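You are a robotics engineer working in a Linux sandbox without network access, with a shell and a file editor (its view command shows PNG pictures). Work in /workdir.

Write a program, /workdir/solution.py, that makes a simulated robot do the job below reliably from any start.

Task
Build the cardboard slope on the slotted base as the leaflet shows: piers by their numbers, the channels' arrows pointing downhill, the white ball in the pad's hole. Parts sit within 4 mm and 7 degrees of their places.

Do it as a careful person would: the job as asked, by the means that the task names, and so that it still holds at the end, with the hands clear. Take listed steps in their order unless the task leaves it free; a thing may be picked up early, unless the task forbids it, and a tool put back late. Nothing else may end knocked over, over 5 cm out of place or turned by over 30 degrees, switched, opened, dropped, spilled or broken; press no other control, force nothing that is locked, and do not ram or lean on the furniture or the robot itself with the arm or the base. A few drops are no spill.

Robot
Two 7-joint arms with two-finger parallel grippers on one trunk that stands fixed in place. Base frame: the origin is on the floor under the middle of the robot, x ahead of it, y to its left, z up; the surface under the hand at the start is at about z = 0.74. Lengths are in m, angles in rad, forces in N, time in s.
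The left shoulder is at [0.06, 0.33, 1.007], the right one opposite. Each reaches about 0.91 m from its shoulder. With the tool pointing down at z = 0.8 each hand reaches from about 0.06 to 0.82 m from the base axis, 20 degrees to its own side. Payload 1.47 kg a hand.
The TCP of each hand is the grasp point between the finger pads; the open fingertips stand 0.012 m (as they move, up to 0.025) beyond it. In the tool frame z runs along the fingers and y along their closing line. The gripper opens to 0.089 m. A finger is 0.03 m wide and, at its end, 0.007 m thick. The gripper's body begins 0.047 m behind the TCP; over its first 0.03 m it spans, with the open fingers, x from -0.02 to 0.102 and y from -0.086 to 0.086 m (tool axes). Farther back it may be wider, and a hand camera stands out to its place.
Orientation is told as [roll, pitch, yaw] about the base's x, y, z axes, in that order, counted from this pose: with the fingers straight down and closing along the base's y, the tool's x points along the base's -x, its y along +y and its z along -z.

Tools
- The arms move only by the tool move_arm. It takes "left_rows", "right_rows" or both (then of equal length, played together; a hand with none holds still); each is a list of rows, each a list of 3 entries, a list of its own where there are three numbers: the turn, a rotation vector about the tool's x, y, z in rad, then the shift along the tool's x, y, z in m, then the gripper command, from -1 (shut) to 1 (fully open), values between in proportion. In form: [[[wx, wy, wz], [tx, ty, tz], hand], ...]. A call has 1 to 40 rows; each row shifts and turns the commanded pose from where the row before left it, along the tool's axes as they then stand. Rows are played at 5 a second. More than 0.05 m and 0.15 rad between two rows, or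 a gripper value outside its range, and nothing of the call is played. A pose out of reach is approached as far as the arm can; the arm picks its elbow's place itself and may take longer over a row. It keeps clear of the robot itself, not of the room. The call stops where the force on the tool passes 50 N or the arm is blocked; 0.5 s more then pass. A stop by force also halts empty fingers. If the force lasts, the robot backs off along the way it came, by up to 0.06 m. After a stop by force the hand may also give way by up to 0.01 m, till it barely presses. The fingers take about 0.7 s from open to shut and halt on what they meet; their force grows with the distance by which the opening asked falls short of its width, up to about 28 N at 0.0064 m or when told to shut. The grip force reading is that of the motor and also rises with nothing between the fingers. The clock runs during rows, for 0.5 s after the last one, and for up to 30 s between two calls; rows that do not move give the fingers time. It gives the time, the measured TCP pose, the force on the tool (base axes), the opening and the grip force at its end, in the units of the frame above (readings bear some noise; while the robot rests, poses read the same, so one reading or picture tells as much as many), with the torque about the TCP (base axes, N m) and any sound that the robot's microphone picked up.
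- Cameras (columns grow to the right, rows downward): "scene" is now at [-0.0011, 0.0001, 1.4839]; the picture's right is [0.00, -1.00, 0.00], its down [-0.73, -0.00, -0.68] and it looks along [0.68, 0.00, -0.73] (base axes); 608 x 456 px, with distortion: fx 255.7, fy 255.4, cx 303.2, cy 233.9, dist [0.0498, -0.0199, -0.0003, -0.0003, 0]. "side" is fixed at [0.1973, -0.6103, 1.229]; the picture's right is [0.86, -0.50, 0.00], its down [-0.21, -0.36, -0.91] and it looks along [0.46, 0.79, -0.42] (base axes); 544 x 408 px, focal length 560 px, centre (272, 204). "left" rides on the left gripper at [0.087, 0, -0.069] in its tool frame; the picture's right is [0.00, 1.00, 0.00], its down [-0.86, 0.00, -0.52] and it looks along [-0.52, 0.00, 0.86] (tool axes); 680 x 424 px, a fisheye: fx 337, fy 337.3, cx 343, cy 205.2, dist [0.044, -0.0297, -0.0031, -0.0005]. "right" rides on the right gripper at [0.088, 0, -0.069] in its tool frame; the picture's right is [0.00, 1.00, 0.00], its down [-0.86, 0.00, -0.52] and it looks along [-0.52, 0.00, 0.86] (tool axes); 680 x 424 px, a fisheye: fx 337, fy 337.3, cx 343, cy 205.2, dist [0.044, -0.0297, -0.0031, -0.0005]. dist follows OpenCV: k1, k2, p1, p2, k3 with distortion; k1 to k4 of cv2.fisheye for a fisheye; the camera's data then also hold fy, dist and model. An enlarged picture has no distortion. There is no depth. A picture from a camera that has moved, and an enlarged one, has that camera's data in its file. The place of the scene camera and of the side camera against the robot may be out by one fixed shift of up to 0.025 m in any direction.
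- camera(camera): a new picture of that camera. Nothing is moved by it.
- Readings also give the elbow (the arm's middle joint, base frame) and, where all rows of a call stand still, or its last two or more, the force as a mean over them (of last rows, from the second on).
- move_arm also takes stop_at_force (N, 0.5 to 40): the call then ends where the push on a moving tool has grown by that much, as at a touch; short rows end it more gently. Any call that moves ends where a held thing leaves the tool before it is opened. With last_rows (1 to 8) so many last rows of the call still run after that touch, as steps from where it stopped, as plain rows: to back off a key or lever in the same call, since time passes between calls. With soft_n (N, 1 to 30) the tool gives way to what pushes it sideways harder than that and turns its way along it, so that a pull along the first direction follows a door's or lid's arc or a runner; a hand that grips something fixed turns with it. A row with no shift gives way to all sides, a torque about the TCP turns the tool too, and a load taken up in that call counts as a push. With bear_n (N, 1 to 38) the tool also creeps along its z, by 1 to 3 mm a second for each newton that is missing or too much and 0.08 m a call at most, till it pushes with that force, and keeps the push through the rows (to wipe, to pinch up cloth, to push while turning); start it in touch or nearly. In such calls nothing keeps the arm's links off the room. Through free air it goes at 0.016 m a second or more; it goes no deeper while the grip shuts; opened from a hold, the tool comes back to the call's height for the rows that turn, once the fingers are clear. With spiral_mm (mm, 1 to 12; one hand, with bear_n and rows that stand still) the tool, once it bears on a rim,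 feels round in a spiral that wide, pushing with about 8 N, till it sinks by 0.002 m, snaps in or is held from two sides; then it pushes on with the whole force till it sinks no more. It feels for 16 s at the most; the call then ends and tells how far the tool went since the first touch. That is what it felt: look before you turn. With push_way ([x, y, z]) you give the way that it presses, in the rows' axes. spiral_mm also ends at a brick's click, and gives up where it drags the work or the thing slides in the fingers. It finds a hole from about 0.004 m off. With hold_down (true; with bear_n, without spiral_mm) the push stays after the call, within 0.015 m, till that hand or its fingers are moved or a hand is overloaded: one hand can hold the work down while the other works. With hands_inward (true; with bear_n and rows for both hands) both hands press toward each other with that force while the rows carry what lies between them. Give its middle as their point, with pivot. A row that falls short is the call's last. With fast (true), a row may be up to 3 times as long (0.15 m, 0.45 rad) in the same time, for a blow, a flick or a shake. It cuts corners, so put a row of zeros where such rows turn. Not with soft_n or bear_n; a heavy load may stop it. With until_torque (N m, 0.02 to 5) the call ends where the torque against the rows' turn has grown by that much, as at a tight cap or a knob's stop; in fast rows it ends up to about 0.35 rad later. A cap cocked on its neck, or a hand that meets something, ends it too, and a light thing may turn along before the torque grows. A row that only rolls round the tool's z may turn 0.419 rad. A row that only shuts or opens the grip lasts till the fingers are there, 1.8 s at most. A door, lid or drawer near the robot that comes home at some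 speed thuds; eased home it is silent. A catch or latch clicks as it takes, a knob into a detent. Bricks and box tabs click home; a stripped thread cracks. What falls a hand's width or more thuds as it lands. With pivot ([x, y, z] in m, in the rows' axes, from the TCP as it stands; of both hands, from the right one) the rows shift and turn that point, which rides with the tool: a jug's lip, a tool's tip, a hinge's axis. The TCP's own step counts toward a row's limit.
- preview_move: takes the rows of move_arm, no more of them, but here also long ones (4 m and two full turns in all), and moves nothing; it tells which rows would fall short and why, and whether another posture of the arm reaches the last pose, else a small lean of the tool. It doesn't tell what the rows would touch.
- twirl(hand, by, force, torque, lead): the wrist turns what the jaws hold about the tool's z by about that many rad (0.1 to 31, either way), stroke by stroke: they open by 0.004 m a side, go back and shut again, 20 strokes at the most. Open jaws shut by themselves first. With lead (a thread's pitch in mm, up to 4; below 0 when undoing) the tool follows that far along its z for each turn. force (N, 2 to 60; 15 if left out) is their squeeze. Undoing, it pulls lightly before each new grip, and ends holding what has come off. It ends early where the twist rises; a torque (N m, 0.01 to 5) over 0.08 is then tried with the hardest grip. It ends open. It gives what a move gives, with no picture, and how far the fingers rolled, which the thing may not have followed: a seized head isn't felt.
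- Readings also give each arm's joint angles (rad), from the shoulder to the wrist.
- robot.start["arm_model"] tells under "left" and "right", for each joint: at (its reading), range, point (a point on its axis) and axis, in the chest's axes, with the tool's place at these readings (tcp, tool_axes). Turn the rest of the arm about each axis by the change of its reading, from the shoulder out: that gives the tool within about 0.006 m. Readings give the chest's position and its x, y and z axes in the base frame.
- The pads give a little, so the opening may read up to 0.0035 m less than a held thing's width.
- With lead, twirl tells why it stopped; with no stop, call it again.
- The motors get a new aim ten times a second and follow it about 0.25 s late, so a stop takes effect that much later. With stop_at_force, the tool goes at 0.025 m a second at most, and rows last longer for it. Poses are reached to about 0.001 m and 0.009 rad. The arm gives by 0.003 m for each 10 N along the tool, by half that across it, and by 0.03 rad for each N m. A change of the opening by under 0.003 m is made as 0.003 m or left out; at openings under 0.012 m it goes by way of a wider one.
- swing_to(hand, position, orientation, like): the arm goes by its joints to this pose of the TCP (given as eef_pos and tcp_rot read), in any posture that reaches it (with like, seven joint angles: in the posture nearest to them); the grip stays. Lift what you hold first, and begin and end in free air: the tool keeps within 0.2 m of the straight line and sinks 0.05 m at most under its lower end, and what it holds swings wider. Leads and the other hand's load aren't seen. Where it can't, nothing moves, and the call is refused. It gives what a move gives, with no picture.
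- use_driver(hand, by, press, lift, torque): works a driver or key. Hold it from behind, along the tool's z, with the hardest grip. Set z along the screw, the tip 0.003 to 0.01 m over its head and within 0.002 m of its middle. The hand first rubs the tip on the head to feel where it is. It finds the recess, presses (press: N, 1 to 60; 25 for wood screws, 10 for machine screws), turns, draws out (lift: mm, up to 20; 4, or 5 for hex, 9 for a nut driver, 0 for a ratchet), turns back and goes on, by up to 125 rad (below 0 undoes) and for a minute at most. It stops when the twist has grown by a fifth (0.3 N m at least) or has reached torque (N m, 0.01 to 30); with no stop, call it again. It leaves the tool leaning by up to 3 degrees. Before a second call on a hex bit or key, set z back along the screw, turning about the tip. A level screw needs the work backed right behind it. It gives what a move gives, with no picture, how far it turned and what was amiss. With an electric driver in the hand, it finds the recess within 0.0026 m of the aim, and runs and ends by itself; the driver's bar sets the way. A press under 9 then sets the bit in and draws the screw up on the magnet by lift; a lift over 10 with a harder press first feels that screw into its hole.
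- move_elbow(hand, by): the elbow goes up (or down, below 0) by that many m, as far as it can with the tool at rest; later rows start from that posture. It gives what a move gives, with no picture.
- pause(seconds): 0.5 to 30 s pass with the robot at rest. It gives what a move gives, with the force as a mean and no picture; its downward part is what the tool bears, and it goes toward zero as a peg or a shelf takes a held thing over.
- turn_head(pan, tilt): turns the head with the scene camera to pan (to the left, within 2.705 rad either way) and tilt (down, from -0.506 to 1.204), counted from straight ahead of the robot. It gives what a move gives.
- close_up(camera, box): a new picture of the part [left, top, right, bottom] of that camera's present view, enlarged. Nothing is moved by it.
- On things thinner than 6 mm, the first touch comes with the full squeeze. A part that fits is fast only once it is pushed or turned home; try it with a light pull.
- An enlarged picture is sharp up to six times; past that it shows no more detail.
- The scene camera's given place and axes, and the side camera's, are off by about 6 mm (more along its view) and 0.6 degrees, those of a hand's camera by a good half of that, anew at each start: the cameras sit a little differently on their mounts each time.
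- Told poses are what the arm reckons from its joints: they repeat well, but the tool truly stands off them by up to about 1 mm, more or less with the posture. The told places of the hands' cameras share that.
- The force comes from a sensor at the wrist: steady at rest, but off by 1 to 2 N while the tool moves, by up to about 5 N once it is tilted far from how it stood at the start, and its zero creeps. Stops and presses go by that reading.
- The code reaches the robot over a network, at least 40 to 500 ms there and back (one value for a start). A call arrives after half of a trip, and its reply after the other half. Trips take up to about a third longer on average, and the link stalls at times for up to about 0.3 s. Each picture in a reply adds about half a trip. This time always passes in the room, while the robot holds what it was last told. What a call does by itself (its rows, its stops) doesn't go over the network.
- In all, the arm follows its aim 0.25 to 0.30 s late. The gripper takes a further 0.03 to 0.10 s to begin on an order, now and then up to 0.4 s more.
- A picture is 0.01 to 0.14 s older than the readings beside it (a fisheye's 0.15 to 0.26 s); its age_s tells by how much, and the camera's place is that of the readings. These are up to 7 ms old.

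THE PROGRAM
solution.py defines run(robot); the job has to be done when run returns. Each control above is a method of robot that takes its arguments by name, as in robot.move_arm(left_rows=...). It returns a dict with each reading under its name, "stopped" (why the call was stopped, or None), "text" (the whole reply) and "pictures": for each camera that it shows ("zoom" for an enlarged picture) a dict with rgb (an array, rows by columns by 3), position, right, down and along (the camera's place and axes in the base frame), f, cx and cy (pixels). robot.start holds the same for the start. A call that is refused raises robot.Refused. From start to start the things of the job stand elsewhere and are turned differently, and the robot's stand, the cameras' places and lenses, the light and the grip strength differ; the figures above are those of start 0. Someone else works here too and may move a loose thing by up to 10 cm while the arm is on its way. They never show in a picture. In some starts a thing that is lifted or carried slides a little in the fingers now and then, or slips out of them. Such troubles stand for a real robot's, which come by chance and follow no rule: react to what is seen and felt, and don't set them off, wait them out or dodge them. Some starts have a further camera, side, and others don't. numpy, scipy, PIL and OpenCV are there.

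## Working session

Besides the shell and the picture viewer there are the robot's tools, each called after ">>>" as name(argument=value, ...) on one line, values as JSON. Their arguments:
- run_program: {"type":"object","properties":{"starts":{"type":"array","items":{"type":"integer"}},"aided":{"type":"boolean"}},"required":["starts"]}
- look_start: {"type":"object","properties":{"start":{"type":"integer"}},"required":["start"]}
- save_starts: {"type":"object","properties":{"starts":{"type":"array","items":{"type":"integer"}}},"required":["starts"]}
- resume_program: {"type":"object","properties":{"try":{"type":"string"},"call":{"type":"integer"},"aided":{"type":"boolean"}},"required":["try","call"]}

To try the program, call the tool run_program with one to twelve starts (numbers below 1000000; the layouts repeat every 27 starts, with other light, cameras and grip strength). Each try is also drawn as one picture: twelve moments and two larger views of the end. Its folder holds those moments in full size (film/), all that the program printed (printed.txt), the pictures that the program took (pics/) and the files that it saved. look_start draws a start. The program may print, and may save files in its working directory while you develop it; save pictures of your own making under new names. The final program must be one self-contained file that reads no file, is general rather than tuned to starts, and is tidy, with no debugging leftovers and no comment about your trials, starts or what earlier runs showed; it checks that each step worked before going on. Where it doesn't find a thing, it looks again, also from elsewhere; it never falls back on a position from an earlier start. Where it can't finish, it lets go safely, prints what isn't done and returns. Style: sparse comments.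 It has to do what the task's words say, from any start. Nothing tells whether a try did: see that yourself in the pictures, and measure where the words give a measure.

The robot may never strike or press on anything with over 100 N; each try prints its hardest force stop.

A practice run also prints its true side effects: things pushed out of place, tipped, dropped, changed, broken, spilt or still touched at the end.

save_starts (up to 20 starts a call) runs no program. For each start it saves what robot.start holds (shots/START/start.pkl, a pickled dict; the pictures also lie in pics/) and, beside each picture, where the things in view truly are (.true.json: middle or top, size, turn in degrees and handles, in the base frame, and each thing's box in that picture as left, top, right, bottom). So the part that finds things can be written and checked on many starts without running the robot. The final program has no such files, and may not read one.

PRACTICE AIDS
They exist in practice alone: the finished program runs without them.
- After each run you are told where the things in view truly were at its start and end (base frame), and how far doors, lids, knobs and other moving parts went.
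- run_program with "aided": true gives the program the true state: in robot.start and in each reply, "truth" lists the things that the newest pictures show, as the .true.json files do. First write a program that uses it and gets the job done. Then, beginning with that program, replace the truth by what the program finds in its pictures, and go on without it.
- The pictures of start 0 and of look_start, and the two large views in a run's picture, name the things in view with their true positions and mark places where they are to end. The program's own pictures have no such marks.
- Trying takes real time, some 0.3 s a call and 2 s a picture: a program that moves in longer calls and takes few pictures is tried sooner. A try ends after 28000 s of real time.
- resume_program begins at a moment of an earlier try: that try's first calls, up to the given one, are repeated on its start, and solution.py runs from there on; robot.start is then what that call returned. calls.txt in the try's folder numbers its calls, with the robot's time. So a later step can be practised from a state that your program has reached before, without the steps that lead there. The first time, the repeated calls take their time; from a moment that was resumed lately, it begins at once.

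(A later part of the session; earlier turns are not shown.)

```bash
cd /workdir && cat src/d_dbg.py src/e_arm.py src/f_plan.py
```

```text
import pickle, time
np.set_printoptions(precision=2, suppress=True, linewidth=220)
_LOG = []
_COUNT = [0, 0]
_TRUTH = [None]


def log(*a):
    if not _LOG:
        _LOG.append(open("log.txt", "w"))
    print(*a, file=_LOG[0], flush=True)


def fmt(frame):
    return "%s %s" % (np.round(frame[:3, 3] * 1000, 1), np.round(Rotation.from_matrix(frame[:3, :3]).as_euler("xyz") / DEG, 1))


def fmd(d):
    return "%s %s" % (np.round(d[:3] * 1000, 1), np.round(d[3:] / DEG, 1))


def keep_view(hand, picture, view, reply):
    _COUNT[0] += 1
    _COUNT[1] += 1
    view.number = _COUNT[0]
    _TRUTH[0] = reply.get("truth")
    ok, png = cv2.imencode(".png", np.ascontiguousarray(picture["rgb"]))
    pickle.dump((hand, {**picture, "rgb": png}, view.lens.frame, view.lens.gains, view.screens), open("v%03d.pkl" % view.number, "wb"))
    log("    #%d view" % _COUNT[1], view.number, hand)


def keep_state(tag, views, things, part=None, point=None):
    things = list(things) + [part] * (part is not None and part not in things)
    pickle.dump((tag, [v.number for v in views], [(t.name, t.frame, getattr(t.carrier, "name", getattr(t.carrier, "hand", None))) for t in things]), open("s%03d.pkl" % views[0].number, "wb"))
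    if tag in ("fallen", "outlook"):
        pickle.dump((part.name, point, _TRUTH[0], [v.frame for v in views]), open("%s%03d.pkl" % (tag[0], views[0].number), "wb"))


def versus(thing, full=False):
    word = {"pi": "pier", "ba": "backstop", "lo": "channel", "up": "channel", "pa": "pad", "ho": "holder"}[thing.name[:2]] if thing.name not in ("ball", "base") else {"ball": "white ball", "base": "base"}[thing.name]
    rows = [t for t in _TRUTH[0] or [] if word in t["name"] and "centre" in t and ("holder" in t["name"]) == (word == "holder")]
    if thing.name in CARDS:
        rows = [t for t in rows if abs(max(t["size"]) * 1000 - max(HEIGHTS[thing.name], 52)) < 0.5]
    if not rows:
        return ""
    t = min(rows, key=lambda t: np.linalg.norm(thing.middle - t["centre"]))
    return "vs truth %s" % np.round((thing.middle - t["centre"]) * 1000, 1) + (" %s" % {k: v for k, v in t.items() if k in ("centre", "yaw", "tilt", "foot_top_z")} if full else "")


DROPS = ["pier 1", "pier 2", "pier 3", "pier 4", "pad", "backstop", "lower channel", "upper channel", "ball"]
GIVEN_UP = []
SEED = 2


def maybe_drop(builder, arm, goal):
    part = arm.part
    if part.name in DROPS:
        DROPS.remove(part.name)
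        r = np.random.default_rng(int(abs(builder.rig.robot.start["left_eef_pos"][1]) * 1e5) * 20 + len(DROPS) + 1000003 * SEED)
        way = [arm.aim, builder.raised(arm, arm.aim), builder.raised(arm, goal), goal]
        steps = [f for a, b in zip(way, way[1:]) for f in path(arm.hand, a, b, 0.03, 0.13)]
        k = int(r.random() * (len(steps) - 1))
        arm.go(*steps[:k + 1], shift=0.031, turn=0.131)
        log("NOTE test drop", part.name, k, len(steps))
        arm.opening = arm.width + 4 * MM
        arm.go(*steps[k + 1:k + 6], shift=0.031, turn=0.131)


def log_call(rig, control, arguments):
    r = rig.readings
    _COUNT[1] += 1
    for arm in rig.arms:
        if arguments.get("hand") == arm.hand or arm.hand + "_rows" in arguments:
            y, l = yaw_and_lean(arm.frame[:3, :3])
            opts = {k: v for k, v in arguments.items() if "rows" not in k and k not in ("hand", "position", "orientation", "like")}
            log("    #%d %.0fs %s %s y%.1f l%s w%.1f/%.0f F%s e%.2f J%s %s %s" % (_COUNT[1], r["time"], arm.hand[0], np.round(arm.frame[:3, 3] * 1000, 1), y / DEG, np.round(l / DEG, 1),
                arm.width * 1000, arm.reading("grasp_force"), np.round(arm.reading("ft_force"), 1), arm.reading("elbow")[1], np.round(arm.reading("joint angles"), 1), opts or "", (r["stopped"] or "")[:60]))
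            for line in r["text"].splitlines():
                if any(w in line.lower() for w in ("sound", "thud", "short", "click", "since the first", "left the")):
                    log("      TEXT", line[:250])
class Setback(Exception):
    """A step didn't work out, so the part is tried again."""


class Stuck(Exception):
    """The job can't be finished."""


def attitude(yaw, lean=(0, 0)):
    """Tool axes: fingers down, turned by yaw, then leant by a level rotation vector."""
    return rot((*lean, 0)) @ rot(UP * yaw) @ POINTING_DOWN


def yaw_and_lean(axes):
    lean = unit(np.cross(-UP, axes[:, 2])) * np.arccos(np.clip(-axes[2, 2], -1, 1))
    return yaw_of(rot(-lean) @ axes @ POINTING_DOWN), lean[:2]


SHOULDERS = {"left": np.array([0.06, 0.33, 1.007]), "right": np.array([0.06, -0.33, 1.007])}
WIDEST = 0.089
LONGEST_STRETCH = 0.628


def azimuth(hand, point):
    return np.arctan2(point[1] - SHOULDERS[hand][1], point[0] - SHOULDERS[hand][0])


def arm_line(hand, frames):
    """The way from the shoulder to the tool's axis at the wrist, along the tool's x, y and z."""
    x, y, z = np.einsum("...ji,...j->i...", frames[..., :3, :3], frames[..., :3, 3] - SHOULDERS[hand])
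    return x, y, z - 0.247


def stretch(hand, frames):
    """How far the wrist joint is from the shoulder."""
    x, y, z = arm_line(hand, frames)
    return np.hypot(np.hypot(x, y) - 0.076, z)


def wrist_turn(hand, frames):
    """How far the wrist is turned from the middle of its range, with the elbow up; it rises with the tool's yaw."""
    x, y, _ = arm_line(hand, frames)
    return np.arctan2(y, x)


def path(hand, start, goal, shift, turn):
    """Poses from start to goal, in steps of at most shift and turn, the way round that the wrist can go."""
    (yaw, lean), (goal_yaw, goal_lean) = yaw_and_lean(start[:3, :3]), yaw_and_lean(goal[:3, :3])
    swing = (goal_yaw - yaw + np.pi) % (2 * np.pi) - np.pi
    side = 1 if hand == "left" else -1
    turns = [(side * wrist_turn(hand, frame) + np.pi + 0.3) % (2 * np.pi) for frame in (start, goal)]
    swing += 2 * np.pi * np.round((side * (turns[1] - turns[0]) - swing) / (2 * np.pi))
    way = goal[:3, 3] - start[:3, 3]
    count = int(np.ceil(max(np.linalg.norm(way) / shift, (abs(swing) + np.linalg.norm(goal_lean - lean)) / turn, 1)))
    return [pose(start[:3, 3] + t * way, attitude(yaw + t * swing, lean + t * (goal_lean - lean)))
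            for t in np.arange(1, count + 1) / count]


def within_reach(hand, frame):
    """The pose, drawn toward the shoulder if the arm would be at full stretch."""
    excess = max(stretch(hand, frame) - LONGEST_STRETCH - 0.006, 0)
    return shifted(frame, 1.05 * excess * unit((SHOULDERS[hand] + 0.247 * frame[:3, 2] - frame[:3, 3]) * (1, 1, 0)))


def nearest_on(frames, point):
    """The pose along a line of poses that is nearest to the point, and the row that it lies in."""
    poses = [nudged(a, t * difference(a, b)) for a, b in zip(frames, frames[1:]) for t in np.linspace(0, 1, 11)]
    index = np.argmin([np.linalg.norm(frame[:3, 3] - point) for frame in poses])
    return poses[index], index // 11


class Arm:
    """One arm with its gripper and camera. The frame is where its tool is, the aim where it was told to be."""

    def __init__(self, rig, hand):
        self.rig, self.hand = rig, hand
        self.side = 1 if hand == "left" else -1
        self.aim, self.opening, self.part = self.frame, WIDEST, None
        self.lens = Lens()
        self.sight = View(rig.readings["pictures"][hand], self.lens)
        self.mount = inverse(self.frame) @ self.sight.told

    def reading(self, name):
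        return np.array(self.rig.readings[f"{self.hand}_{name}"])

    @property
    def frame(self):
        axes = Rotation.from_euler("xyz", self.reading("tcp_rot")).as_matrix() @ POINTING_DOWN
        return pose(self.reading("eef_pos"), axes)

    @property
    def width(self):
        return float(self.reading("grip_width"))

    @property
    def grips_something(self):
        return self.width > self.opening + 1.2 * MM and self.reading("grasp_force") > 3

    def load(self):
        """The gripper and what it holds, each as a pose in the tool's axes with its boxes."""
        held = [(self.part.own, self.part.shape.boxes)] if self.part else []
        return [(np.eye(4), gripper_boxes(max(self.width, self.opening)))] + held

    def rows(self, frames):
        grip = float(np.clip(2 * self.opening / WIDEST - 1, -1, 1))
        steps = [difference(a, b) for a, b in zip(frames, frames[1:])]
        return [[step[3:].tolist(), step[:3].tolist(), grip] for step in steps]

    def move(self, *goals, shift=0.03, turn=0.13, **options):
        """Goes through the goals; returns why it was stopped on the way, or None."""
        route = [self.aim]
        for goal in goals:
            route += path(self.hand, route[-1], goal, shift, turn)
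        for first in range(0, len(route) - 1, 40):
            frames = [self.aim] + route[first + 1:first + 41]
            stopped = self.rig.call("move_arm", **{self.hand + "_rows": self.rows(frames)}, **options)["stopped"]
            reached, row = nearest_on(frames, self.frame[:3, 3])
            self.aim = reached if stopped else frames[-1]
            miss = np.abs(difference(self.aim, self.frame))
            if np.any(miss > play(2.5, 1.5)) or "bear_n" in options or "measured one" in (stopped or ""):
                self.aim = self.frame
            if self.part and not self.grips_something:
                part, self.part = self.part, None
                part.put(part.at(frames[max(row - 4, 0)] @ part.own), known=False)
                raise Setback(f"the {part.name} slipped from the fingers")
            if stopped:
                return stopped
            if np.any(miss > play(15, 5)) and "bear_n" not in options:
                raise Setback(f"the {self.hand} arm fell short")
        return None

    def go(self, *goals, **options):
        stopped = self.move(*goals, **options)
        if stopped:
            raise Setback(f"the {self.hand} arm was stopped: {stopped}")

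    def step(self, by, **options):
        return self.move(shifted(self.aim, by), **options)

    def settle(self, goal, point):
        """Corrects the aim, in free air, till that point of the tool is where the goal has it."""
        if np.abs(difference(self.frame, goal)[3:]).max() > 0.6 * DEG:
            self.move(goal @ inverse(self.frame) @ self.aim, shift=0.01)
        for _ in range(3):
            miss = (carry(goal, point) - carry(self.frame, point)) / MM
            if np.all(np.abs(miss) < (0.65, 0.65, 1.5)):
                break
            self.step(np.round(miss - 0.1 * np.sign(miss)) * MM, shift=0.01)

    def grip(self, opening):
        self.opening = max(opening, 0)
        self.move(self.aim)

    def release(self, spot, known=True):
        self.part.put(spot, known)
        self.part = None
        self.grip(self.width + 6 * MM)

    def swing(self, frame, last_joint):
        """Goes by its joints to the pose, with the elbow up; if that is refused, it goes there in a line."""
        like = [float(angle) for angle in (-self.side * azimuth(self.hand, frame[:3, 3]), 0.2, 0, 1.7, 0, 1.3, last_joint)]
        angles = Rotation.from_matrix(frame[:3, :3] @ POINTING_DOWN).as_euler("xyz")
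        try:
            self.rig.call("swing_to", hand=self.hand, position=frame[:3, 3].tolist(), orientation=angles.tolist(), like=like)
            self.aim = self.frame
        except Setback:
            log("NOTE swing refused")  #DBG
            self.go(frame)

    def look(self, point=None, radius=None):
        """The camera's whole picture, or an enlarged one of so much about a point."""
        if radius is None:
            reply = self.rig.robot.camera(camera=self.hand)
        else:
            self.sight.told = self.frame @ self.mount
            half = np.clip(self.sight.focal[0] * np.arctan2(radius, np.linalg.norm(point - self.sight.eye)), 55, 200)
            middle = np.clip(self.sight.project(point), half, self.sight.size - half)
            frame = [int(edge) for edge in np.r_[middle - half, middle + half]]
            reply = self.rig.robot.close_up(camera=self.hand, box=frame)
        picture = reply["pictures"][self.hand if radius is None else "zoom"]
        view = View(picture, self.lens, [(arm.frame, gripper_boxes(arm.width)) for arm in self.rig.arms])
        keep_view(self.hand, picture, view, reply)  #DBG
        return view


class Rig:
    def __init__(self, robot):
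        self.robot, self.readings = robot, robot.start
        self.arms = [Arm(self, hand) for hand in HANDS]

    def call(self, control, **arguments):
        try:
            self.readings = getattr(self.robot, control)(**arguments)
        except self.robot.Refused as refusal:
            raise Setback(f"{control} was refused: {refusal}") from refusal
        log_call(self, control, arguments)  #DBG
        return self.readings


# A grip's tool is its pose in the part's axes.
Grip = collections.namedtuple("Grip", "cost tool width opening")
Plan = collections.namedtuple("Plan", "cost hand grip goal")


def leaning(yaw, pitch, roll=0):
    """Tool axes that lean by pitch about the closing line, and by roll across it (degrees)."""
    return attitude(yaw * DEG) @ rot((0, pitch * DEG, 0)) @ rot((roll * DEG, 0, 0))


def pinch(cost, point, angles, beyond, width, margin):
    """The grip whose fingertips end so far beyond the point; lengths in mm."""
    tool = pose(np.array(point) * MM, leaning(*angles)) @ pose(UP * (beyond * MM - fingertip(width * MM)))
    return Grip(cost, tool, width * MM, (width + 2 * margin) * MM)


def dip(pitch, roll=0, width=0):
    """How far the lowest corner of the leaning fingertips lies under their middle, in mm."""
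    return 13.5 * np.sin(abs(pitch) * DEG) + (width / 2 + 9) * np.sin(abs(roll) * DEG)


def card_grips(card):
    """By the faces over the top or a side; and, for a card that has fallen over, by the sides."""
    top = card.boxes[0, 1, 2] / MM
    for yaw, pitch, depth in itertools.product((90, -90), signed(0, 10, 20, 28, 35, 45), (30, 24, 18, 13)):
        yield pinch(abs(pitch) / 8 + (30 - depth) / 6, (0, 0, top - depth / 2), (yaw, pitch), depth / 2, 6, 7)
    for yaw, pitch, z in itertools.product((90, -90), signed(35, 45, 55, 70, 90, 110, 130), (top - 10, top / 2)):
        yield pinch(9 + abs(pitch) / 20, (0, -15 * np.sign(leaning(yaw, pitch)[1, 2]), z), (yaw, pitch), 8, 6, 6)
    for yaw, pitch, z in itertools.product((0, 180), range(-170, 190, 10), (top - 10, top / 2, 12)):
        yield pinch(16, (0, 0, z), (yaw, pitch), 8, 52, 5)
        if 35 < abs(pitch) < 145:
            over = -np.sign(leaning(yaw, pitch)[0, 2]) * (dip(abs(pitch) - 90) - 2)
            for extra, margin in ((0, 5), (2, 2.5)):
                yield pinch(18 + extra, (over, 0, z), (yaw, pitch), 0, 52, margin)


def channel_grips(channel):
    """Across both walls, also with the hand rolled away from what stands beside it; or by one wall."""
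    for yaw, pitch, along in itertools.product((0, 180), signed(0, 8, 16, 24), signed(0, 15, 30, 50)):
        cost = abs(pitch) / 5 + (along / 22) ** 2
        for extra, low, margin in ((0, 5, 6), (1, 5, 3), (2, 9.5, 3), (4, 9.5, 1.5)):
            yield pinch(cost + extra, (along, 0, max(low, 3 + dip(pitch))), (yaw, pitch), 0, 30, margin)
        for roll in signed(10, 18):
            yield pinch(cost + 20 + abs(roll) / 4, (along, 0, 2 + dip(pitch, roll, 33)), (yaw, pitch, roll), 0, 31.5, 4)
        for side in (-1, 1):
            yield pinch(cost + 30, (along, 13.5 * side, 11 + dip(pitch)), (yaw, pitch), 0, 3, 4)


def pad_grips(pad):
    for yaw, pitch, (extra, margin) in itertools.product(range(0, 360, 90), signed(0, 10, 20), ((0, 6), (1, 3))):
        yield pinch(abs(pitch) / 3 + extra, (0, 0, 7 + dip(pitch)), (yaw, pitch), 0, 50, margin)
        yield pinch(abs(pitch) / 3 + extra + 20, (0, 0, 3 + dip(pitch * 1.5)), (yaw, pitch * 1.5), 0, 50, margin)


def ball_grips(ball):
    """With a leaning hand, the ball sits toward the fingertips' lower corner; beside a wall, toward their side."""
    for yaw, pitch, (extra, beyond, margin) in itertools.product(range(0, 360, 10), signed(0, 12, 22, 32, 42, 52, 60),
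                                                                 ((0, 5, 7), (1.5, 5, 3), (8, 3, 2.5))):
        excess = dip(pitch) + beyond * np.cos(pitch * DEG) - (BALL_RADIUS - 1.5)
        for aside in [excess / np.sin(pitch * DEG) if excess > 0 else 0] + signed(9) * (pitch == 0):
            point = leaning(yaw, pitch)[:, 0] * aside
            cost = abs(pitch) / 8 + abs(aside) / (5 if pitch else 1) + extra
            yield pinch(cost, point, (yaw, pitch), beyond, 2 * BALL_RADIUS, margin)


@functools.lru_cache(maxsize=None)
def grips(shape):
    """The grips on a shape that leave it clear of the knuckles."""
    maker = {CHANNEL: channel_grips, PAD: pad_grips, BALL: ball_grips}.get(shape, card_grips)
    return [grip for grip in maker(shape) if shape is BALL
            or box_distance(carry(inverse(grip.tool), shape.points[::3]), gripper_boxes(grip.width + 2 * MM)).min() > -MM]


def seat(name):
    """Where a part belongs, in the base's axes."""
    if name in SLOTS:
        return pose((SLOTS[name] * MM, 0, SLOT_FLOOR * MM))
    if name == "pad":
        return pose((PAD_AT * MM, 0, DECK * MM))
    if name == "ball":
        return pose((PAD_AT * MM, 0, (DECK + 16 + 6.9) * MM))
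    high, low = (np.array([SLOTS[pier] + 3, 0, SLOT_FLOOR + HEIGHTS[pier] - NOTCH]) * MM for pier in PIERS_UNDER[name])
    slope = rot((0, np.arctan2(high[2] - low[2], low[0] - high[0]), 0))
    return pose((high + low) / 2, slope) @ pose((-2.5 * MM, 0, -6 * MM))


def like_turns(shape, holds):
    """For each hold, the turns that the part may have at its goal; a ball's leave the tool nearly upright."""
    if shape is not BALL:
        return np.repeat(shape.turns[:, None], len(holds), 1)
    backs = np.array([pose(axes=hold[:3, :3].T) for hold in holds])
    return np.array([pose(axes=leaning(yaw, pitch)) @ backs for pitch in signed(0, 10) for yaw in (0, 180)])


def posture_cost(hand, frames):
    """Grows as the arm nears the end of its reach or of its wrist's turn, and as the tool leans."""
    length, spare, upright = stretch(hand, frames), np.pi - np.abs(wrist_turn(hand, frames)), -frames[..., 2, 2]
    wrist = frames[..., :3, 3] - 0.247 * frames[..., :3, 2]
    barred = (length > LONGEST_STRETCH) | (length < 0.27) | (spare < 0.32) | (upright < 0.49) | (wrist[..., 1] > 0.45)
    cost = (np.maximum(length - 0.595, 0) / 0.012) ** 2 + 3 * np.maximum(0.7 - spare, 0) + 4 * (1 - upright)
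    return np.where(barred, np.inf, cost)


class Obstacles:
    """Things and clutter as clouds of points, to tell how near a gripper or a part comes to them."""

    def __init__(self, things, clutter):
        clouds = [carry(thing.frame, thing.shape.points) for thing in things]
        clouds.append(np.concatenate([clutter * (1, 1, 0) + UP * (TABLE + z * MM) for z in (4, 12, 20)]))
        self.owners = np.repeat(np.arange(len(clouds)), [len(cloud) for cloud in clouds])
        self.points = np.concatenate(clouds).astype(np.float32)
        self.count, self.known = len(clouds), {}

    def gaps(self, frame, boxes, far=0.03):
        """The distances, up to far, from the boxes at this frame to each obstacle, and last to the table."""
        local = carry(inverse(frame).astype(np.float32), self.points)
        near = ((local > boxes[:, 0].min(0) - far) & (local < boxes[:, 1].max(0) + far)).all(1)
        gaps = np.full(self.count, far)
        np.minimum.at(gaps, self.owners[near], box_distance(local[near], boxes.astype(np.float32)))
        return np.r_[gaps, lowest(frame, boxes) - TABLE]

    def crowding(self, frame, opening):
        """The cost of having the gripper there. It may brush what is beside it only as a last resort."""
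        key = (*np.round(frame, 4).flat, opening)
            gaps = self.gaps(frame, gripper_boxes(opening), 0.008) / MM
            costs = np.maximum(6 - gaps, 0) ** 2 / 8 + (gaps < 0.6) * (60 - 10 * gaps)
            self.known[key] = np.inf if gaps.min() < -4 or gaps[-1] < 0.6 else costs[:-1].sum()


def best_plan(part, goals, obstacles, failed=(), limit=np.inf):
    """The cheapest hand and grip that take the part to one of the goals, which come with costs of their own."""
    choice, spots = grips(part.shape), list(goals)
    holds = np.array([grip.tool for grip in choice])
    starts, turns = part.frame @ holds, like_turns(part.shape, holds)
    ends = np.array([spot.frame @ turns @ holds for spot in spots]).reshape(-1, *turns.shape)
    costs = np.array([posture_cost(hand, starts) + posture_cost(hand, ends)
                      + 0.2 * np.abs(wrist_turn(hand, ends) - wrist_turn(hand, starts)) for hand in HANDS])
    costs += np.array([grip.cost for grip in choice]) + np.array(list(goals.values()))[:, None, None]
    for hand, tool in failed:
        costs[HANDS.index(hand)] += 10 * (np.abs(starts - tool).max((1, 2)) < 0.12)
    best, at_start = Plan(limit, None, None, None), {}
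    for h, s, t, g in zip(*np.unravel_index(costs.argsort(None), costs.shape)):
        cost, grip = costs[h, s, t, g], choice[g]
        if cost >= best.cost:
            break
        if g not in at_start:
            at_start[g] = obstacles.crowding(starts[g], grip.opening)
        if cost + at_start[g] < best.cost:
            cost += at_start[g] + obstacles.crowding(ends[s, t, g], grip.width + 6 * MM)
            if cost < best.cost:
                best = Plan(cost, HANDS[h], grip, spots[s].at(spots[s].own @ turns[t, g], spots[s].carrier))
    return best if best.hand else None
```

```bash
cd /workdir && cat src/g_scene.py src/z_main.py
```

```text
ORDER = ("pier 1", "pier 2", "pier 3", "pier 4", "pad", "backstop", "lower channel", "upper channel", "ball")
SHAPES = {"base": BASE, "holder": HOLDER, "leaflet 1": LEAFLET, "leaflet 2": LEAFLET, "pad": PAD,
          "lower channel": CHANNEL, "upper channel": CHANNEL, "ball": BALL, **CARDS}
# By shape: the yaws and the area to search, and the fit that a wide picture has to give.
SEARCHES = {BASE: ((-130, -49, 1.5), np.array([(0.42, -0.25), (0.78, 0.3)]), 0.6),
            LEAFLET: ((-110, -69, 1.5), np.array([(0.65, -0.8), (1.0, 0.3)]), 0.55),
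            HOLDER: ((-180, 0, 3), BENCH, 0.45), PAD: ((0, 90, 6), BENCH, 0.33), CHANNEL: ((0, 180, 3), BENCH, 0.3)}


class Scene:
    """What is known of the table: the things by name, and the clutter that is none of them."""

    def __init__(self):
        self.things = {name: Thing(name, shape, flat(*BENCH.mean(0))) for name, shape in SHAPES.items()}
        self.clutter = np.zeros((0, 3))

    def __getitem__(self, name):
        return self.things[name]

    def others(self, *things):
        return [thing for thing in self.things.values()
                if thing not in things and thing.known and getattr(thing.carrier, "known", True)]

    def riders(self, carrier):
        return [thing for thing in self.things.values() if thing.known and thing.carrier is carrier]

    def obstacles(self, *things):
        return Obstacles(self.others(*things), self.clutter)

    def seat(self, part):
        return part.at(seat(part.name), self["base"])

    def slots(self, part):
        return [part.at(slot, self["holder"]) for slot in HOLDER_SLOTS if part.name in CARDS and self["holder"].known]

    def missing(self):
        """The parts that are yet to be built in, in the leaflet's order."""
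        if GIVEN_UP: return [self[name] for name in ORDER if self[name] not in self.riders(self["base"]) and name not in GIVEN_UP]  #DBG
        return [self[name] for name in ORDER if self[name] not in self.riders(self["base"])]

    def seek(self, thing, view):
        """Poses for the thing, upright on the table, but for those where its twin is known to be."""
        others = self.others(thing)
        if thing.shape is BALL:
            return [ball for ball in search_ball(view, others) if ball.fit > 0.43]
        if thing.shape not in SEARCHES:
            return []
        yaws, area, needed = SEARCHES[thing.shape]
        twins = [other for other in others if other.shape is thing.shape]
        return [found for found in search(view, thing, yaws, area, others) if found.fit > needed
                and all(twin.distance(found.middle) > 0.005 for twin in twins)
                and all(np.linalg.norm(twin.middle - found.middle) > 0.3 for twin in twins if twin.shape is LEAFLET)]

    def rest(self, part):
        """Takes a part that was found nearly in a slot, in its seat or flat on the table to be just there."""
        for spot in [self.seat(part)] + self.slots(part):
            if part.is_at(spot, 5 if part.shape is BALL else 3):
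                part.put(spot)
                return
        axes, middle = part.frame[:3, :3], part.middle
        upright = np.abs(axes[2]).argmax()
        tilt = np.cross(axes[:, upright] * np.sign(axes[2, upright]), UP)
        height = TABLE + (part.shape.high - part.shape.middle)[upright]
        if part.shape is not BALL and np.linalg.norm(tilt) < 4 * DEG and middle[2] < height + 3 * MM:
            part.frame = pose((*middle[:2], height), rot(tilt) @ axes) @ pose(-part.shape.middle)

    def clearings(self, part, obstacles):
        """Poses for the part on the table beside the base, those with the most room first."""
        lying = pose(axes=rot((0, 90 * DEG * (part.name in CARDS), 0))) @ pose(-part.shape.middle)
        lying = shifted(lying, -UP * lowest(lying, part.shape.boxes))
        places = carry(self["base"].frame, list(itertools.product((-0.2, -0.1, 0, 0.1, 0.2), (-0.11, 0.11), (0,))))
        frames = [flat(x, y, yaw * DEG) @ lying for x, y, _ in places for yaw in range(0, 360, 45)]
        rooms = [obstacles.gaps(frame, part.shape.boxes, 0.05)[:-1].min() - 0.02 * abs(frame[1, 3]) for frame in frames]
        return [part.at(frames[k]) for k in np.argsort(rooms)[::-1][:32] if rooms[k] > 0.008]

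    def plan(self, part, failed):
        """The next transfer of a part: to its seat, or to a spot from which it is easier to take there."""
        obstacles, seated = self.obstacles(part), {self.seat(part): 0}
        direct = best_plan(part, seated, obstacles, failed)
        if direct and direct.cost < 36:
            return direct
        free = [slot for slot in self.slots(part) if obstacles.gaps(shifted(slot.frame, UP * 0.02), part.shape.boxes).min() > 0.004]
        onward = {spot: best_plan(spot, seated, obstacles, limit=36) for spot in free + self.clearings(part, obstacles)}
        stages = {spot: 15 + plan.cost for spot, plan in onward.items() if plan}
        staged = stages and best_plan(part, stages, obstacles, failed, direct.cost if direct else np.inf)
        return staged or direct

    def name_channels(self):
        """Swaps the two loose channels if each is then handier for its place."""
        pair = self["lower channel"], self["upper channel"]

        def cost(channel, part):
            plan = best_plan(channel, {self.seat(part): 0}, self.obstacles(channel, *pair[:part is pair[1]], part))
            return plan.cost if plan else 100

        if sum(map(cost, pair[::-1], pair)) < sum(map(cost, pair, pair)):
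            pair[0].own, pair[1].own = pair[1].own, pair[0].own


CRUISE = TABLE + 0.128
OUTLOOKS = (("right", 0.55, -0.2), ("left", 0.55, 0.2), ("right", 0.6, -0.38), ("right", 0.44, -0.1), ("left", 0.44, 0.15),
            ("right", 0.44, -0.42))


def outlook(arm, x, y):
    """A pose from which the hand's camera has a wide view of the table."""
    return pose((x, y, 1.08), attitude(azimuth(arm.hand, (x, y)) + arm.side * 20 * DEG, (0, -5 * DEG)))


class Builder:
    def __init__(self, robot):
        self.rig = Rig(robot)
        self.left, self.right = self.rig.arms
        self.scene = Scene()
        self.bases = {}

    def arm(self, hand):
        return self.left if hand == "left" else self.right

    def partner(self, arm):
        return self.left if arm is self.right else self.right

    # Getting about

    def raised(self, arm, frame):
        low = min(lowest(frame @ own, boxes) for own, boxes in arm.load())
        return within_reach(arm.hand, shifted(frame, UP * max(CRUISE - low, 0)))

    def travel(self, arm, goal):
        """Goes up, over and down to the goal, by a way that is clear of what stands on the table."""
        obstacles, load = self.scene.obstacles(arm.part), arm.load()

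        def clearance(frames):
            return min(obstacles.gaps(frame @ own, boxes, 0.02).min() for frame in frames for own, boxes in load)

        up, over = self.raised(arm, arm.aim), self.raised(arm, goal)
        needed = min(0.015, clearance([up, over]) - 2 * MM)
        for pulls in sorted(itertools.product((0, 0.05, 0.12), repeat=2), key=sum):
            way = [up] + [shifted(frame, (-pull, 0, 0)) for frame, pull in zip((up, over), pulls)] + [over, goal]
            if clearance(path(arm.hand, way[1], way[2], 0.02, 0.15)) >= needed:
                break
        arm.go(*(frame for before, frame in zip([arm.aim] + way, way) if not np.allclose(before, frame, atol=1e-4)))

    def unwind(self, arm):
        """Takes an empty hand high up and sets its arm straight, if the elbow has wandered."""
        if abs(arm.reading("joint angles")[2]) > 0.55:
            log("NOTE unwind", arm.hand, arm.reading("joint angles"))  #DBG
            place = np.clip(arm.aim[:3, 3], (0.5, -0.6, 1.05), (0.56, 0.34, 1.1))
            self.travel(arm, within_reach(arm.hand, pose(place, attitude(yaw_and_lean(arm.aim[:3, :3])[0]))))
            arm.swing(arm.aim, arm.reading("joint angles")[6])

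    def park(self, arm, *places):
        """Puts an idle hand on its own side of these places, with its camera turned to them."""
        wanted = max(arm.side * place[1] for place in places) + 0.38
        y = np.clip(wanted, 0.1, 0.34 if arm is self.left else 0.56)
        x = np.clip(0.55 - (wanted - y), 0.44, 0.55)
        goal = pose((x, arm.side * y, 1.05), attitude(-arm.side * 90 * DEG, (-arm.side * 15 * DEG, 0)))
        self.open_up(arm)
        self.unwind(arm)
        if np.abs(difference(arm.aim, goal)).max() > 0.04:
            self.travel(arm, goal)

    def open_up(self, arm):
        """Takes an empty hand up and opens it, so that its camera has a free view."""
        if arm.opening < WIDEST:
            arm.go(self.raised(arm, arm.aim))
            arm.opening = WIDEST

    # Finding things

    def survey(self):
        scene = self.scene
        for arm in (self.right, self.left):
            arm.step(UP * max(1.1 - arm.aim[2, 3], 0))
        for arm in (self.right, self.left):
            arm.swing(outlook(arm, 0.55, 0.2 * arm.side), -2.8)
        views = {arm: arm.look() for arm in self.rig.arms}
        for name, arm in (("base", self.left), ("leaflet 1", self.right), ("leaflet 2", self.right), ("holder", self.left)):
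            if not self.spot(arm, scene[name], views[arm]):
                self.find(scene[name])
        self.calibrate(self.right, views[self.right])
        self.travel(self.right, outlook(self.right, 0.55, -0.2))
        views[self.right] = self.right.look()
        for name in ("pad", "lower channel", "upper channel", "ball"):
            self.spot(self.right, scene[name], views[self.right])
        self.calibrate(self.left, views[self.left])
        self.read_holder()
        for name in ("pad", "lower channel", "upper channel", "ball"):
            if not scene[name].known:
                self.find(scene[name])
        scene.clutter = clutter_map(views.values(), scene.others())

    def calibrate(self, arm, first):
        """Learns how the camera sits on its mount, from the base as it looks at several turns of the wrist."""
        base = self.scene["base"]
        self.park(self.partner(arm), base.middle)
        for height in (0.95, 0.98, 0.93):
            views, arm.lens.frame = [first], np.eye(4)
            for yaw, aside in ((90, 0), (180, 0.08), (270, 0.16)):
                spot = (*base.middle[:2] + (0, aside * arm.side), height)
                self.travel(arm, within_reach(arm.hand, pose(spot, attitude(arm.side * yaw * DEG))))
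                views.append(arm.look())
            fit_mount(views, base)
            if base.fit > 0.85:
                break
        if base.fit < 0.6:
            raise Stuck("the base can't be measured")
        self.bases[arm] = base.frame
        log("calibrated", arm.hand, round(base.fit, 2), fmt(base.frame), "lens", fmd(difference(np.eye(4), arm.lens.frame)))  #DBG

    def read_holder(self):
        """Tells the cards in the holder apart, from above both of its ends."""
        scene, arm, views = self.scene, self.left, []
        holder = scene["holder"]
        for along in (-0.06, 0.06):
            x, y, z = carry(holder.frame, (along, 0, 0.2))
            self.travel(arm, within_reach(arm.hand, pose((x - 0.1, min(y, 0.36), z), attitude(np.pi, (0, -25 * DEG)))))
            views.append(arm.look(holder.middle + UP * 0.04, 0.13))
        holder.frame = flat(*holder.frame[:2, 3], yaw_of(holder.frame))
        fit(views, [holder], {holder: ON_TABLE, views[1]: POSE_PLAY}, scene.others(), (12, 8, 5) + FINE)
        for card in sort_cards(views, holder):
            scene[card.name].put(card)
        free = {holder: play((3, 3, 0), (0, 0, 2)), views[1]: POSE_PLAY}
        fit(views, [holder] + scene.riders(holder), free, scene.others(), FINE)
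        log("holder", round(holder.fit, 2), fmt(holder.frame), versus(holder), [c.name[-1] + " %.2f" % c.fit for c in scene.riders(holder)])  #DBG

    def spot(self, arm, thing, view):
        """Looks for a thing in a wide picture; a part is confirmed by a close look."""
        for found in self.scene.seek(thing, view):
            log("seek", thing.name, round(found.fit, 2), fmt(found.frame))  #DBG
            if thing.name in ORDER:
                close = self.confirm(arm, found)
                if not found.known or thing.shape is BALL and (found.fit < 0.7 or not looks_white(close, found, self.scene.others())):
                    continue
                self.scene.rest(found)
            if thing.shape is HOLDER:
                found.own = max(found.own @ HOLDER.turns, key=lambda frame: frame[:3, 0] @ thing.frame[:3, 0])
            thing.put(found)
            return True
        return False

    def find(self, thing):
        """Searches for a thing from one outlook after another, starting near where it was last."""
        scene, last, visited = self.scene, thing.middle, []
        log("FIND", thing.name, np.round(last * 1000))  #DBG
        for hand, x, y in sorted(OUTLOOKS, key=lambda place: np.linalg.norm(last[:2] - (0.12, 0) - place[1:])):
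            arm = self.arm(hand)
            self.open_up(arm)
            self.park(self.partner(arm), (x, y))
            self.unwind(arm)
            self.travel(arm, outlook(arm, x, y))
            view = arm.look()
            keep_state("outlook", [view], scene.others(), thing)  #DBG
            if self.spot(arm, thing, view):
                return
            for point in [last] + stray_spots(view, scene.others(), last)[:2] if thing.shape.tone == RED else []:
                if all(np.linalg.norm((point - other)[:2]) > 0.06 for other in visited) and len(visited) < 5:
                    visited.append(point)
                    found = self.look_round(thing, point)
                    if found.fit > 0.15 and (found.fit < 0.35 or np.linalg.norm((found.middle - point)[:2]) > 0.07):
                        found = self.look_round(thing, found.middle)
                    if found.fit > 0.35:
                        scene.rest(found)
                        thing.put(found)
                        return
        raise Stuck(f"the {thing.name} can't be found")

    def look_round(self, part, point):
        """Searches from three sides for a cardboard part that may lie anyhow near the point."""
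        scene, views = self.scene, []
        base, holder = scene["base"], scene["holder"]
        point = np.r_[point[:2], TABLE + 0.02]
        arm = self.left if point[1] > 0.03 else self.right
        self.park(self.partner(arm), point)
        self.unwind(arm)
        for yaw in (azimuth(arm.hand, point) + arm.side * 35 * DEG, 90 * DEG * arm.side, 270 * DEG * arm.side):
            place = np.clip(point + 0.06 * attitude(yaw)[:, 0], (0.44, -0.6, 0.97), (0.66, 0.35, 0.97))
            self.travel(arm, within_reach(arm.hand, pose(place, attitude(yaw))))
            views.append(arm.look(point, 0.15))
        base.frame = self.bases.get(arm, base.frame)
        free = {holder: play((8, 8, 0), (0, 0, 5)), **dict.fromkeys(views, POSE_PLAY)}
        fit(views, [base, holder] + scene.riders(base) + scene.riders(holder), free, scene.others())
        keep_state("fallen", views, scene.others(), part, point)  #DBG
        found = search_fallen(views, part, scene.others(), point, [spot.frame for spot in [scene.seat(part)] + scene.slots(part)])
        log("  fallen", part.name, round(found.fit, 2), fmt(found.frame), versus(found, True))  #DBG
        return found

    def confirm(self, arm, part, spans=COARSE):
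        """Takes a close look at a part that lies loose or in the holder; it is then known better, or not at all."""
        scene, holder = self.scene, self.scene["holder"]
        before = part.frame  #DBG
        if part.carrier is holder:
            view = arm.look(part.middle, 0.1)
            free = {holder: play((5, 5, 0), (0, 0, 3)), part: play((0.2, 0.4, 0), (0.2, 0.5, 0.3))}
            fit([view], [holder] + scene.riders(holder), free, scene.others(), spans)
            holder.known = holder.fit > 0.5
            log("  holder fit", round(holder.fit, 2), versus(holder))  #DBG
        else:
            view = arm.look(part.middle, 0.03 + np.linalg.norm(part.shape.high - part.shape.middle))
            level = np.abs(part.frame[2, :3]).max() > 0.9995 and lowest(part.frame, part.shape.boxes) < TABLE + 2.5 * MM
            slack = play((5, 5, 0), 0) if part.shape is BALL else table_play(part.frame) if level else play(3, 1)
            refit([view], part, slack, scene.others(), spans)
            part.known = part.fit > (0.5 if part.shape is BALL else 0.7 if level and part.name not in CARDS else 0.25)
        keep_state("confirm", [view], scene.others(), part)  #DBG
        log("  confirm", part.name, round(part.fit, 2), fmd(difference(before, part.frame)), versus(part))  #DBG
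        return view

    def inspect(self, arm, part, goal, span):
        """Fits the base or the holder, and the part that is at or over its goal there, to fresh pictures."""
        scene, carrier = self.scene, goal.carrier
        free = {carrier: play((3, 3, 0), (0, 0, 1))}
        if carrier.shape is BASE:
            carrier.frame, free[carrier] = self.bases[arm], play((1.2, 1.2, 0.5), (0, 0, 0.1))
        before = part.own, carrier.frame  #DBG
        views = [arm.look(goal.middle, 0.1 if part.shape is CHANNEL else 0.08)]
        if part.name in CARDS:
            views.append(self.partner(arm).look(goal.middle, 0.09))
            free[views[1]] = play(2, 0.2)
        keep_state("inspect", views, scene.others(), part)  #DBG
        built = [carrier] + [thing for thing in scene.riders(carrier) if thing is not part]
        fit(views, built, free, scene.others(), (4,) + FINE)
        free[part] = play(3, 0 if part.shape is BALL else 3)
        free.update({scene[name]: play((0.2, 0.3, 0), (0, 0.7, 0)) for name in PIERS_UNDER.get(part.name, ())})
        own = part.own
        fit(views, built + [part], free, scene.others(), (span,) + FINE)
        if part.fit < 0.5 and part is arm.part:
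            log("NOTE poor fit in hand", part.name, round(part.fit, 2))  #DBG
            other = part.at(own, arm)
            fit(views, [other], {other: 3 * free[part]}, scene.others(), (16, 11, 7, 5) + FINE)
            if other.fit > part.fit + 0.1:
                part.own, part.fit = other.own, other.fit
        log("  inspect", part.name, "base %.2f" % carrier.fit, fmd(difference(before[1], carrier.frame)), "part %.2f" % part.fit, fmd(difference(before[0], part.own)), "dev", fmd(part.offset(goal)), versus(part))  #DBG

    # Handling parts

    def aim_at(self, arm, part, spans):
        self.confirm(arm, part, spans)
        if part not in self.scene.others():
            raise Setback(f"the {part.name} isn't where it was")

    def pick(self, arm, part, grip):
        arm.go(self.raised(arm, arm.aim))
        arm.opening = grip.opening
        self.travel(arm, self.raised(arm, part.frame @ grip.tool))
        self.aim_at(arm, part, COARSE)
        closing = (part.frame @ grip.tool)[:3, 1]
        top = carry(part.frame, part.shape.corners)[..., 2].max()
        away = UP - closing * closing[2]
        away *= (top + 0.008 - lowest(part.frame @ grip.tool, gripper_boxes(grip.opening))) / away[2]
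        arm.go(shifted(part.frame @ grip.tool, away), shift=0.005, stop_at_force=6)
        self.aim_at(arm, part, FINE)
        arm.settle(shifted(part.frame @ grip.tool, away), (0, 0, fingertip(grip.opening)))
        feel = 6 * MM * (top < TABLE + 9 * MM and part.name in CARDS)
        stopped = arm.step(away * ((part.frame @ grip.tool)[2, 3] - arm.frame[2, 3] - feel) / away[2], shift=0.003, stop_at_force=5)
        if feel:
            arm.step(UP * MM)
        miss = difference(grip.tool, inverse(part.frame) @ arm.frame)
        log("  at grip", fmd(miss), stopped or "")  #DBG
        if np.linalg.norm(miss[:3]) < 5 * MM + feel:
            arm.grip(grip.width - 5 * MM)
        if not arm.grips_something or abs(arm.width - grip.width) > 2.8 * MM:
            part.known = False
            arm.grip(grip.opening)
            raise Setback(f"the fingers missed the {part.name}")
        arm.part = part
        part.put(part.at(inverse(nudged(grip.tool, miss * (1, 0, 1, 0, 1, 0))), arm))
        arm.step(UP * 0.018, shift=0.004)

    def insert(self, arm, goal):
        """Lowers the held part into its goal on the base or the holder, lets go and checks that it stays there."""
        part = arm.part
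        entry = {CHANNEL: NOTCH, PAD: 5, BALL: 3}.get(part.shape, DECK - SLOT_FLOOR) * MM
        sunk = 1.5 * MM if part.shape is PAD else 3.2 * MM

        def over(height):
            return shifted(goal.frame @ inverse(part.own), UP * (entry + height))

        def proud():
            return part.middle[2] - goal.middle[2]

        maybe_drop(self, arm, over(0.016))  #DBG
        self.travel(arm, over(0.016))
        for _ in range(3):
            self.inspect(arm, part, goal, 7)
            arm.move(over(0.004), shift=0.004, stop_at_force=5)
            self.inspect(arm, part, goal, 3)
            arm.settle(over(0.003), part.own[:3, 3])
            log("  ready", fmd(part.offset(goal)))  #DBG
            arm.step(-UP * (entry + 0.006), shift=0.001, stop_at_force=4)
            log("  down", fmd(part.offset(goal)))  #DBG
            if proud() < sunk:
                break
            if part.shape is not BALL:
                arm.step(UP * 0.0015)
                arm.move(arm.aim, bear_n=7, spiral_mm=3, push_way=(-arm.aim[2, :3]).tolist())
                log("  SPIRAL", fmd(part.offset(goal)))  #DBG
            self.inspect(arm, part, goal, 5)
            if proud() < sunk:
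                break
            arm.step(UP * (entry + 0.012 - proud()), shift=0.004)
        else:
            raise Setback(f"the {part.name} won't go in")
        arm.release(goal)
        arm.step(UP * 0.035, shift=0.007)
        self.inspect(arm, part, goal, 4)
        if part.fit < 0.35 or not part.is_at(goal):
            part.known = False
            raise Setback(f"the {part.name} didn't stay in its place")
        part.put(goal)

    def set_down(self, arm, spot, known=True):
        """Takes the held part over a spot, lowers it till it touches and lets go."""
        try:
            self.travel(arm, shifted(spot.frame @ inverse(arm.part.own), UP * 0.025))
        finally:
            if arm.part:
                with contextlib.suppress(Setback):
                    arm.step(UP * (TABLE - 0.01 - lowest(arm.part.frame, arm.part.shape.boxes)), shift=0.003, stop_at_force=4)
            if arm.part:
                arm.release(spot, known)

    def transfer(self, part, failed):
        plan = self.scene.plan(part, failed)
        if plan is None:
            raise Stuck(f"there is no way to grip the {part.name}")
        arm, origin = self.arm(plan.hand), part.at(part.own, part.carrier)
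        log("==", part.name, plan.hand, "cost %.1f" % plan.cost, "grip", fmt(plan.grip.tool), "open %.0f" % (plan.grip.opening * 1000), "to", getattr(plan.goal.carrier, "name", "table"), fmt(plan.goal.frame))  #DBG
        try:
            self.park(self.partner(arm), part.middle, plan.goal.middle)
            self.unwind(arm)
            self.pick(arm, part, plan.grip)
            if plan.goal.carrier:
                self.insert(arm, plan.goal)
            else:
                self.set_down(arm, plan.goal)
        except Exception:
            failed.append((plan.hand, origin.frame @ plan.grip.tool))
            if arm.part:
                self.set_down(arm, origin, known=False)
            raise

    def withdraw(self):
        for arm in self.rig.arms:
            with contextlib.suppress(Setback):
                self.park(arm, self.scene["base"].middle)

    def review(self):
        """Looks at what is built from both ends; a part that has left its place is no longer known."""
        scene, base = self.scene, self.scene["base"]
        self.withdraw()
        views = [arm.look(carry(base.frame, (x, 0, 0.05)), 0.13) for arm in self.rig.arms for x in (-0.1, 0.1)]
        fit(views, [base] + scene.riders(base), dict.fromkeys(views, play(3, 0.3)), scene.others())
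        keep_state("review", views, scene.others())  #DBG
        for part in scene.riders(base):
            seen = part.at(part.own, base)
            fit(views, [seen], {seen: play(3, 0 if part.shape is BALL else 3)}, scene.others())
            part.known = seen.fit > 0.35 and seen.is_at(part, 4, 5)
            log("  review" if part.known else "NOTE review", part.name, "%.2f" % seen.fit, fmd(seen.offset(part)))  #DBG

    def build(self):
        scene, failed, turns = self.scene, collections.defaultdict(list), collections.Counter()
        self.survey()
        while scene.missing():
            part = scene.missing()[0]
            turns[part] += 1
            try:
                if turns[part] > 14:
                    raise Stuck(f"the {part.name} won't go in its place")
                if part.name == "lower channel" and turns[part] == 1:
                    scene.name_channels()
                if part.known and part not in scene.others():
                    self.find(part.carrier)
                elif not part.known:
                    self.find(part)
                else:
                    self.transfer(part, failed[part])
                if not scene.missing():
                    self.review()
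            except Setback as setback:
                log("SETBACK", part.name, setback)  #DBG
                print("Trying again:", setback)
                if scene.riders(scene["base"]):
                    self.review()
            except Stuck as reason:  #DBG
                log("STUCK", part.name, reason)  #DBG
                GIVEN_UP.append(part.name)  #DBG


def run(robot):
    builder = Builder(robot)
    try:
        builder.build()
    except Exception as reason:
        log("STUCK", reason, __import__("traceback").format_exc())  #DBG
        builder.withdraw()
        print("Not in place:", ", ".join(part.name for part in builder.scene.missing()), "-", reason)
    else:
        print("The slope is built.")
```

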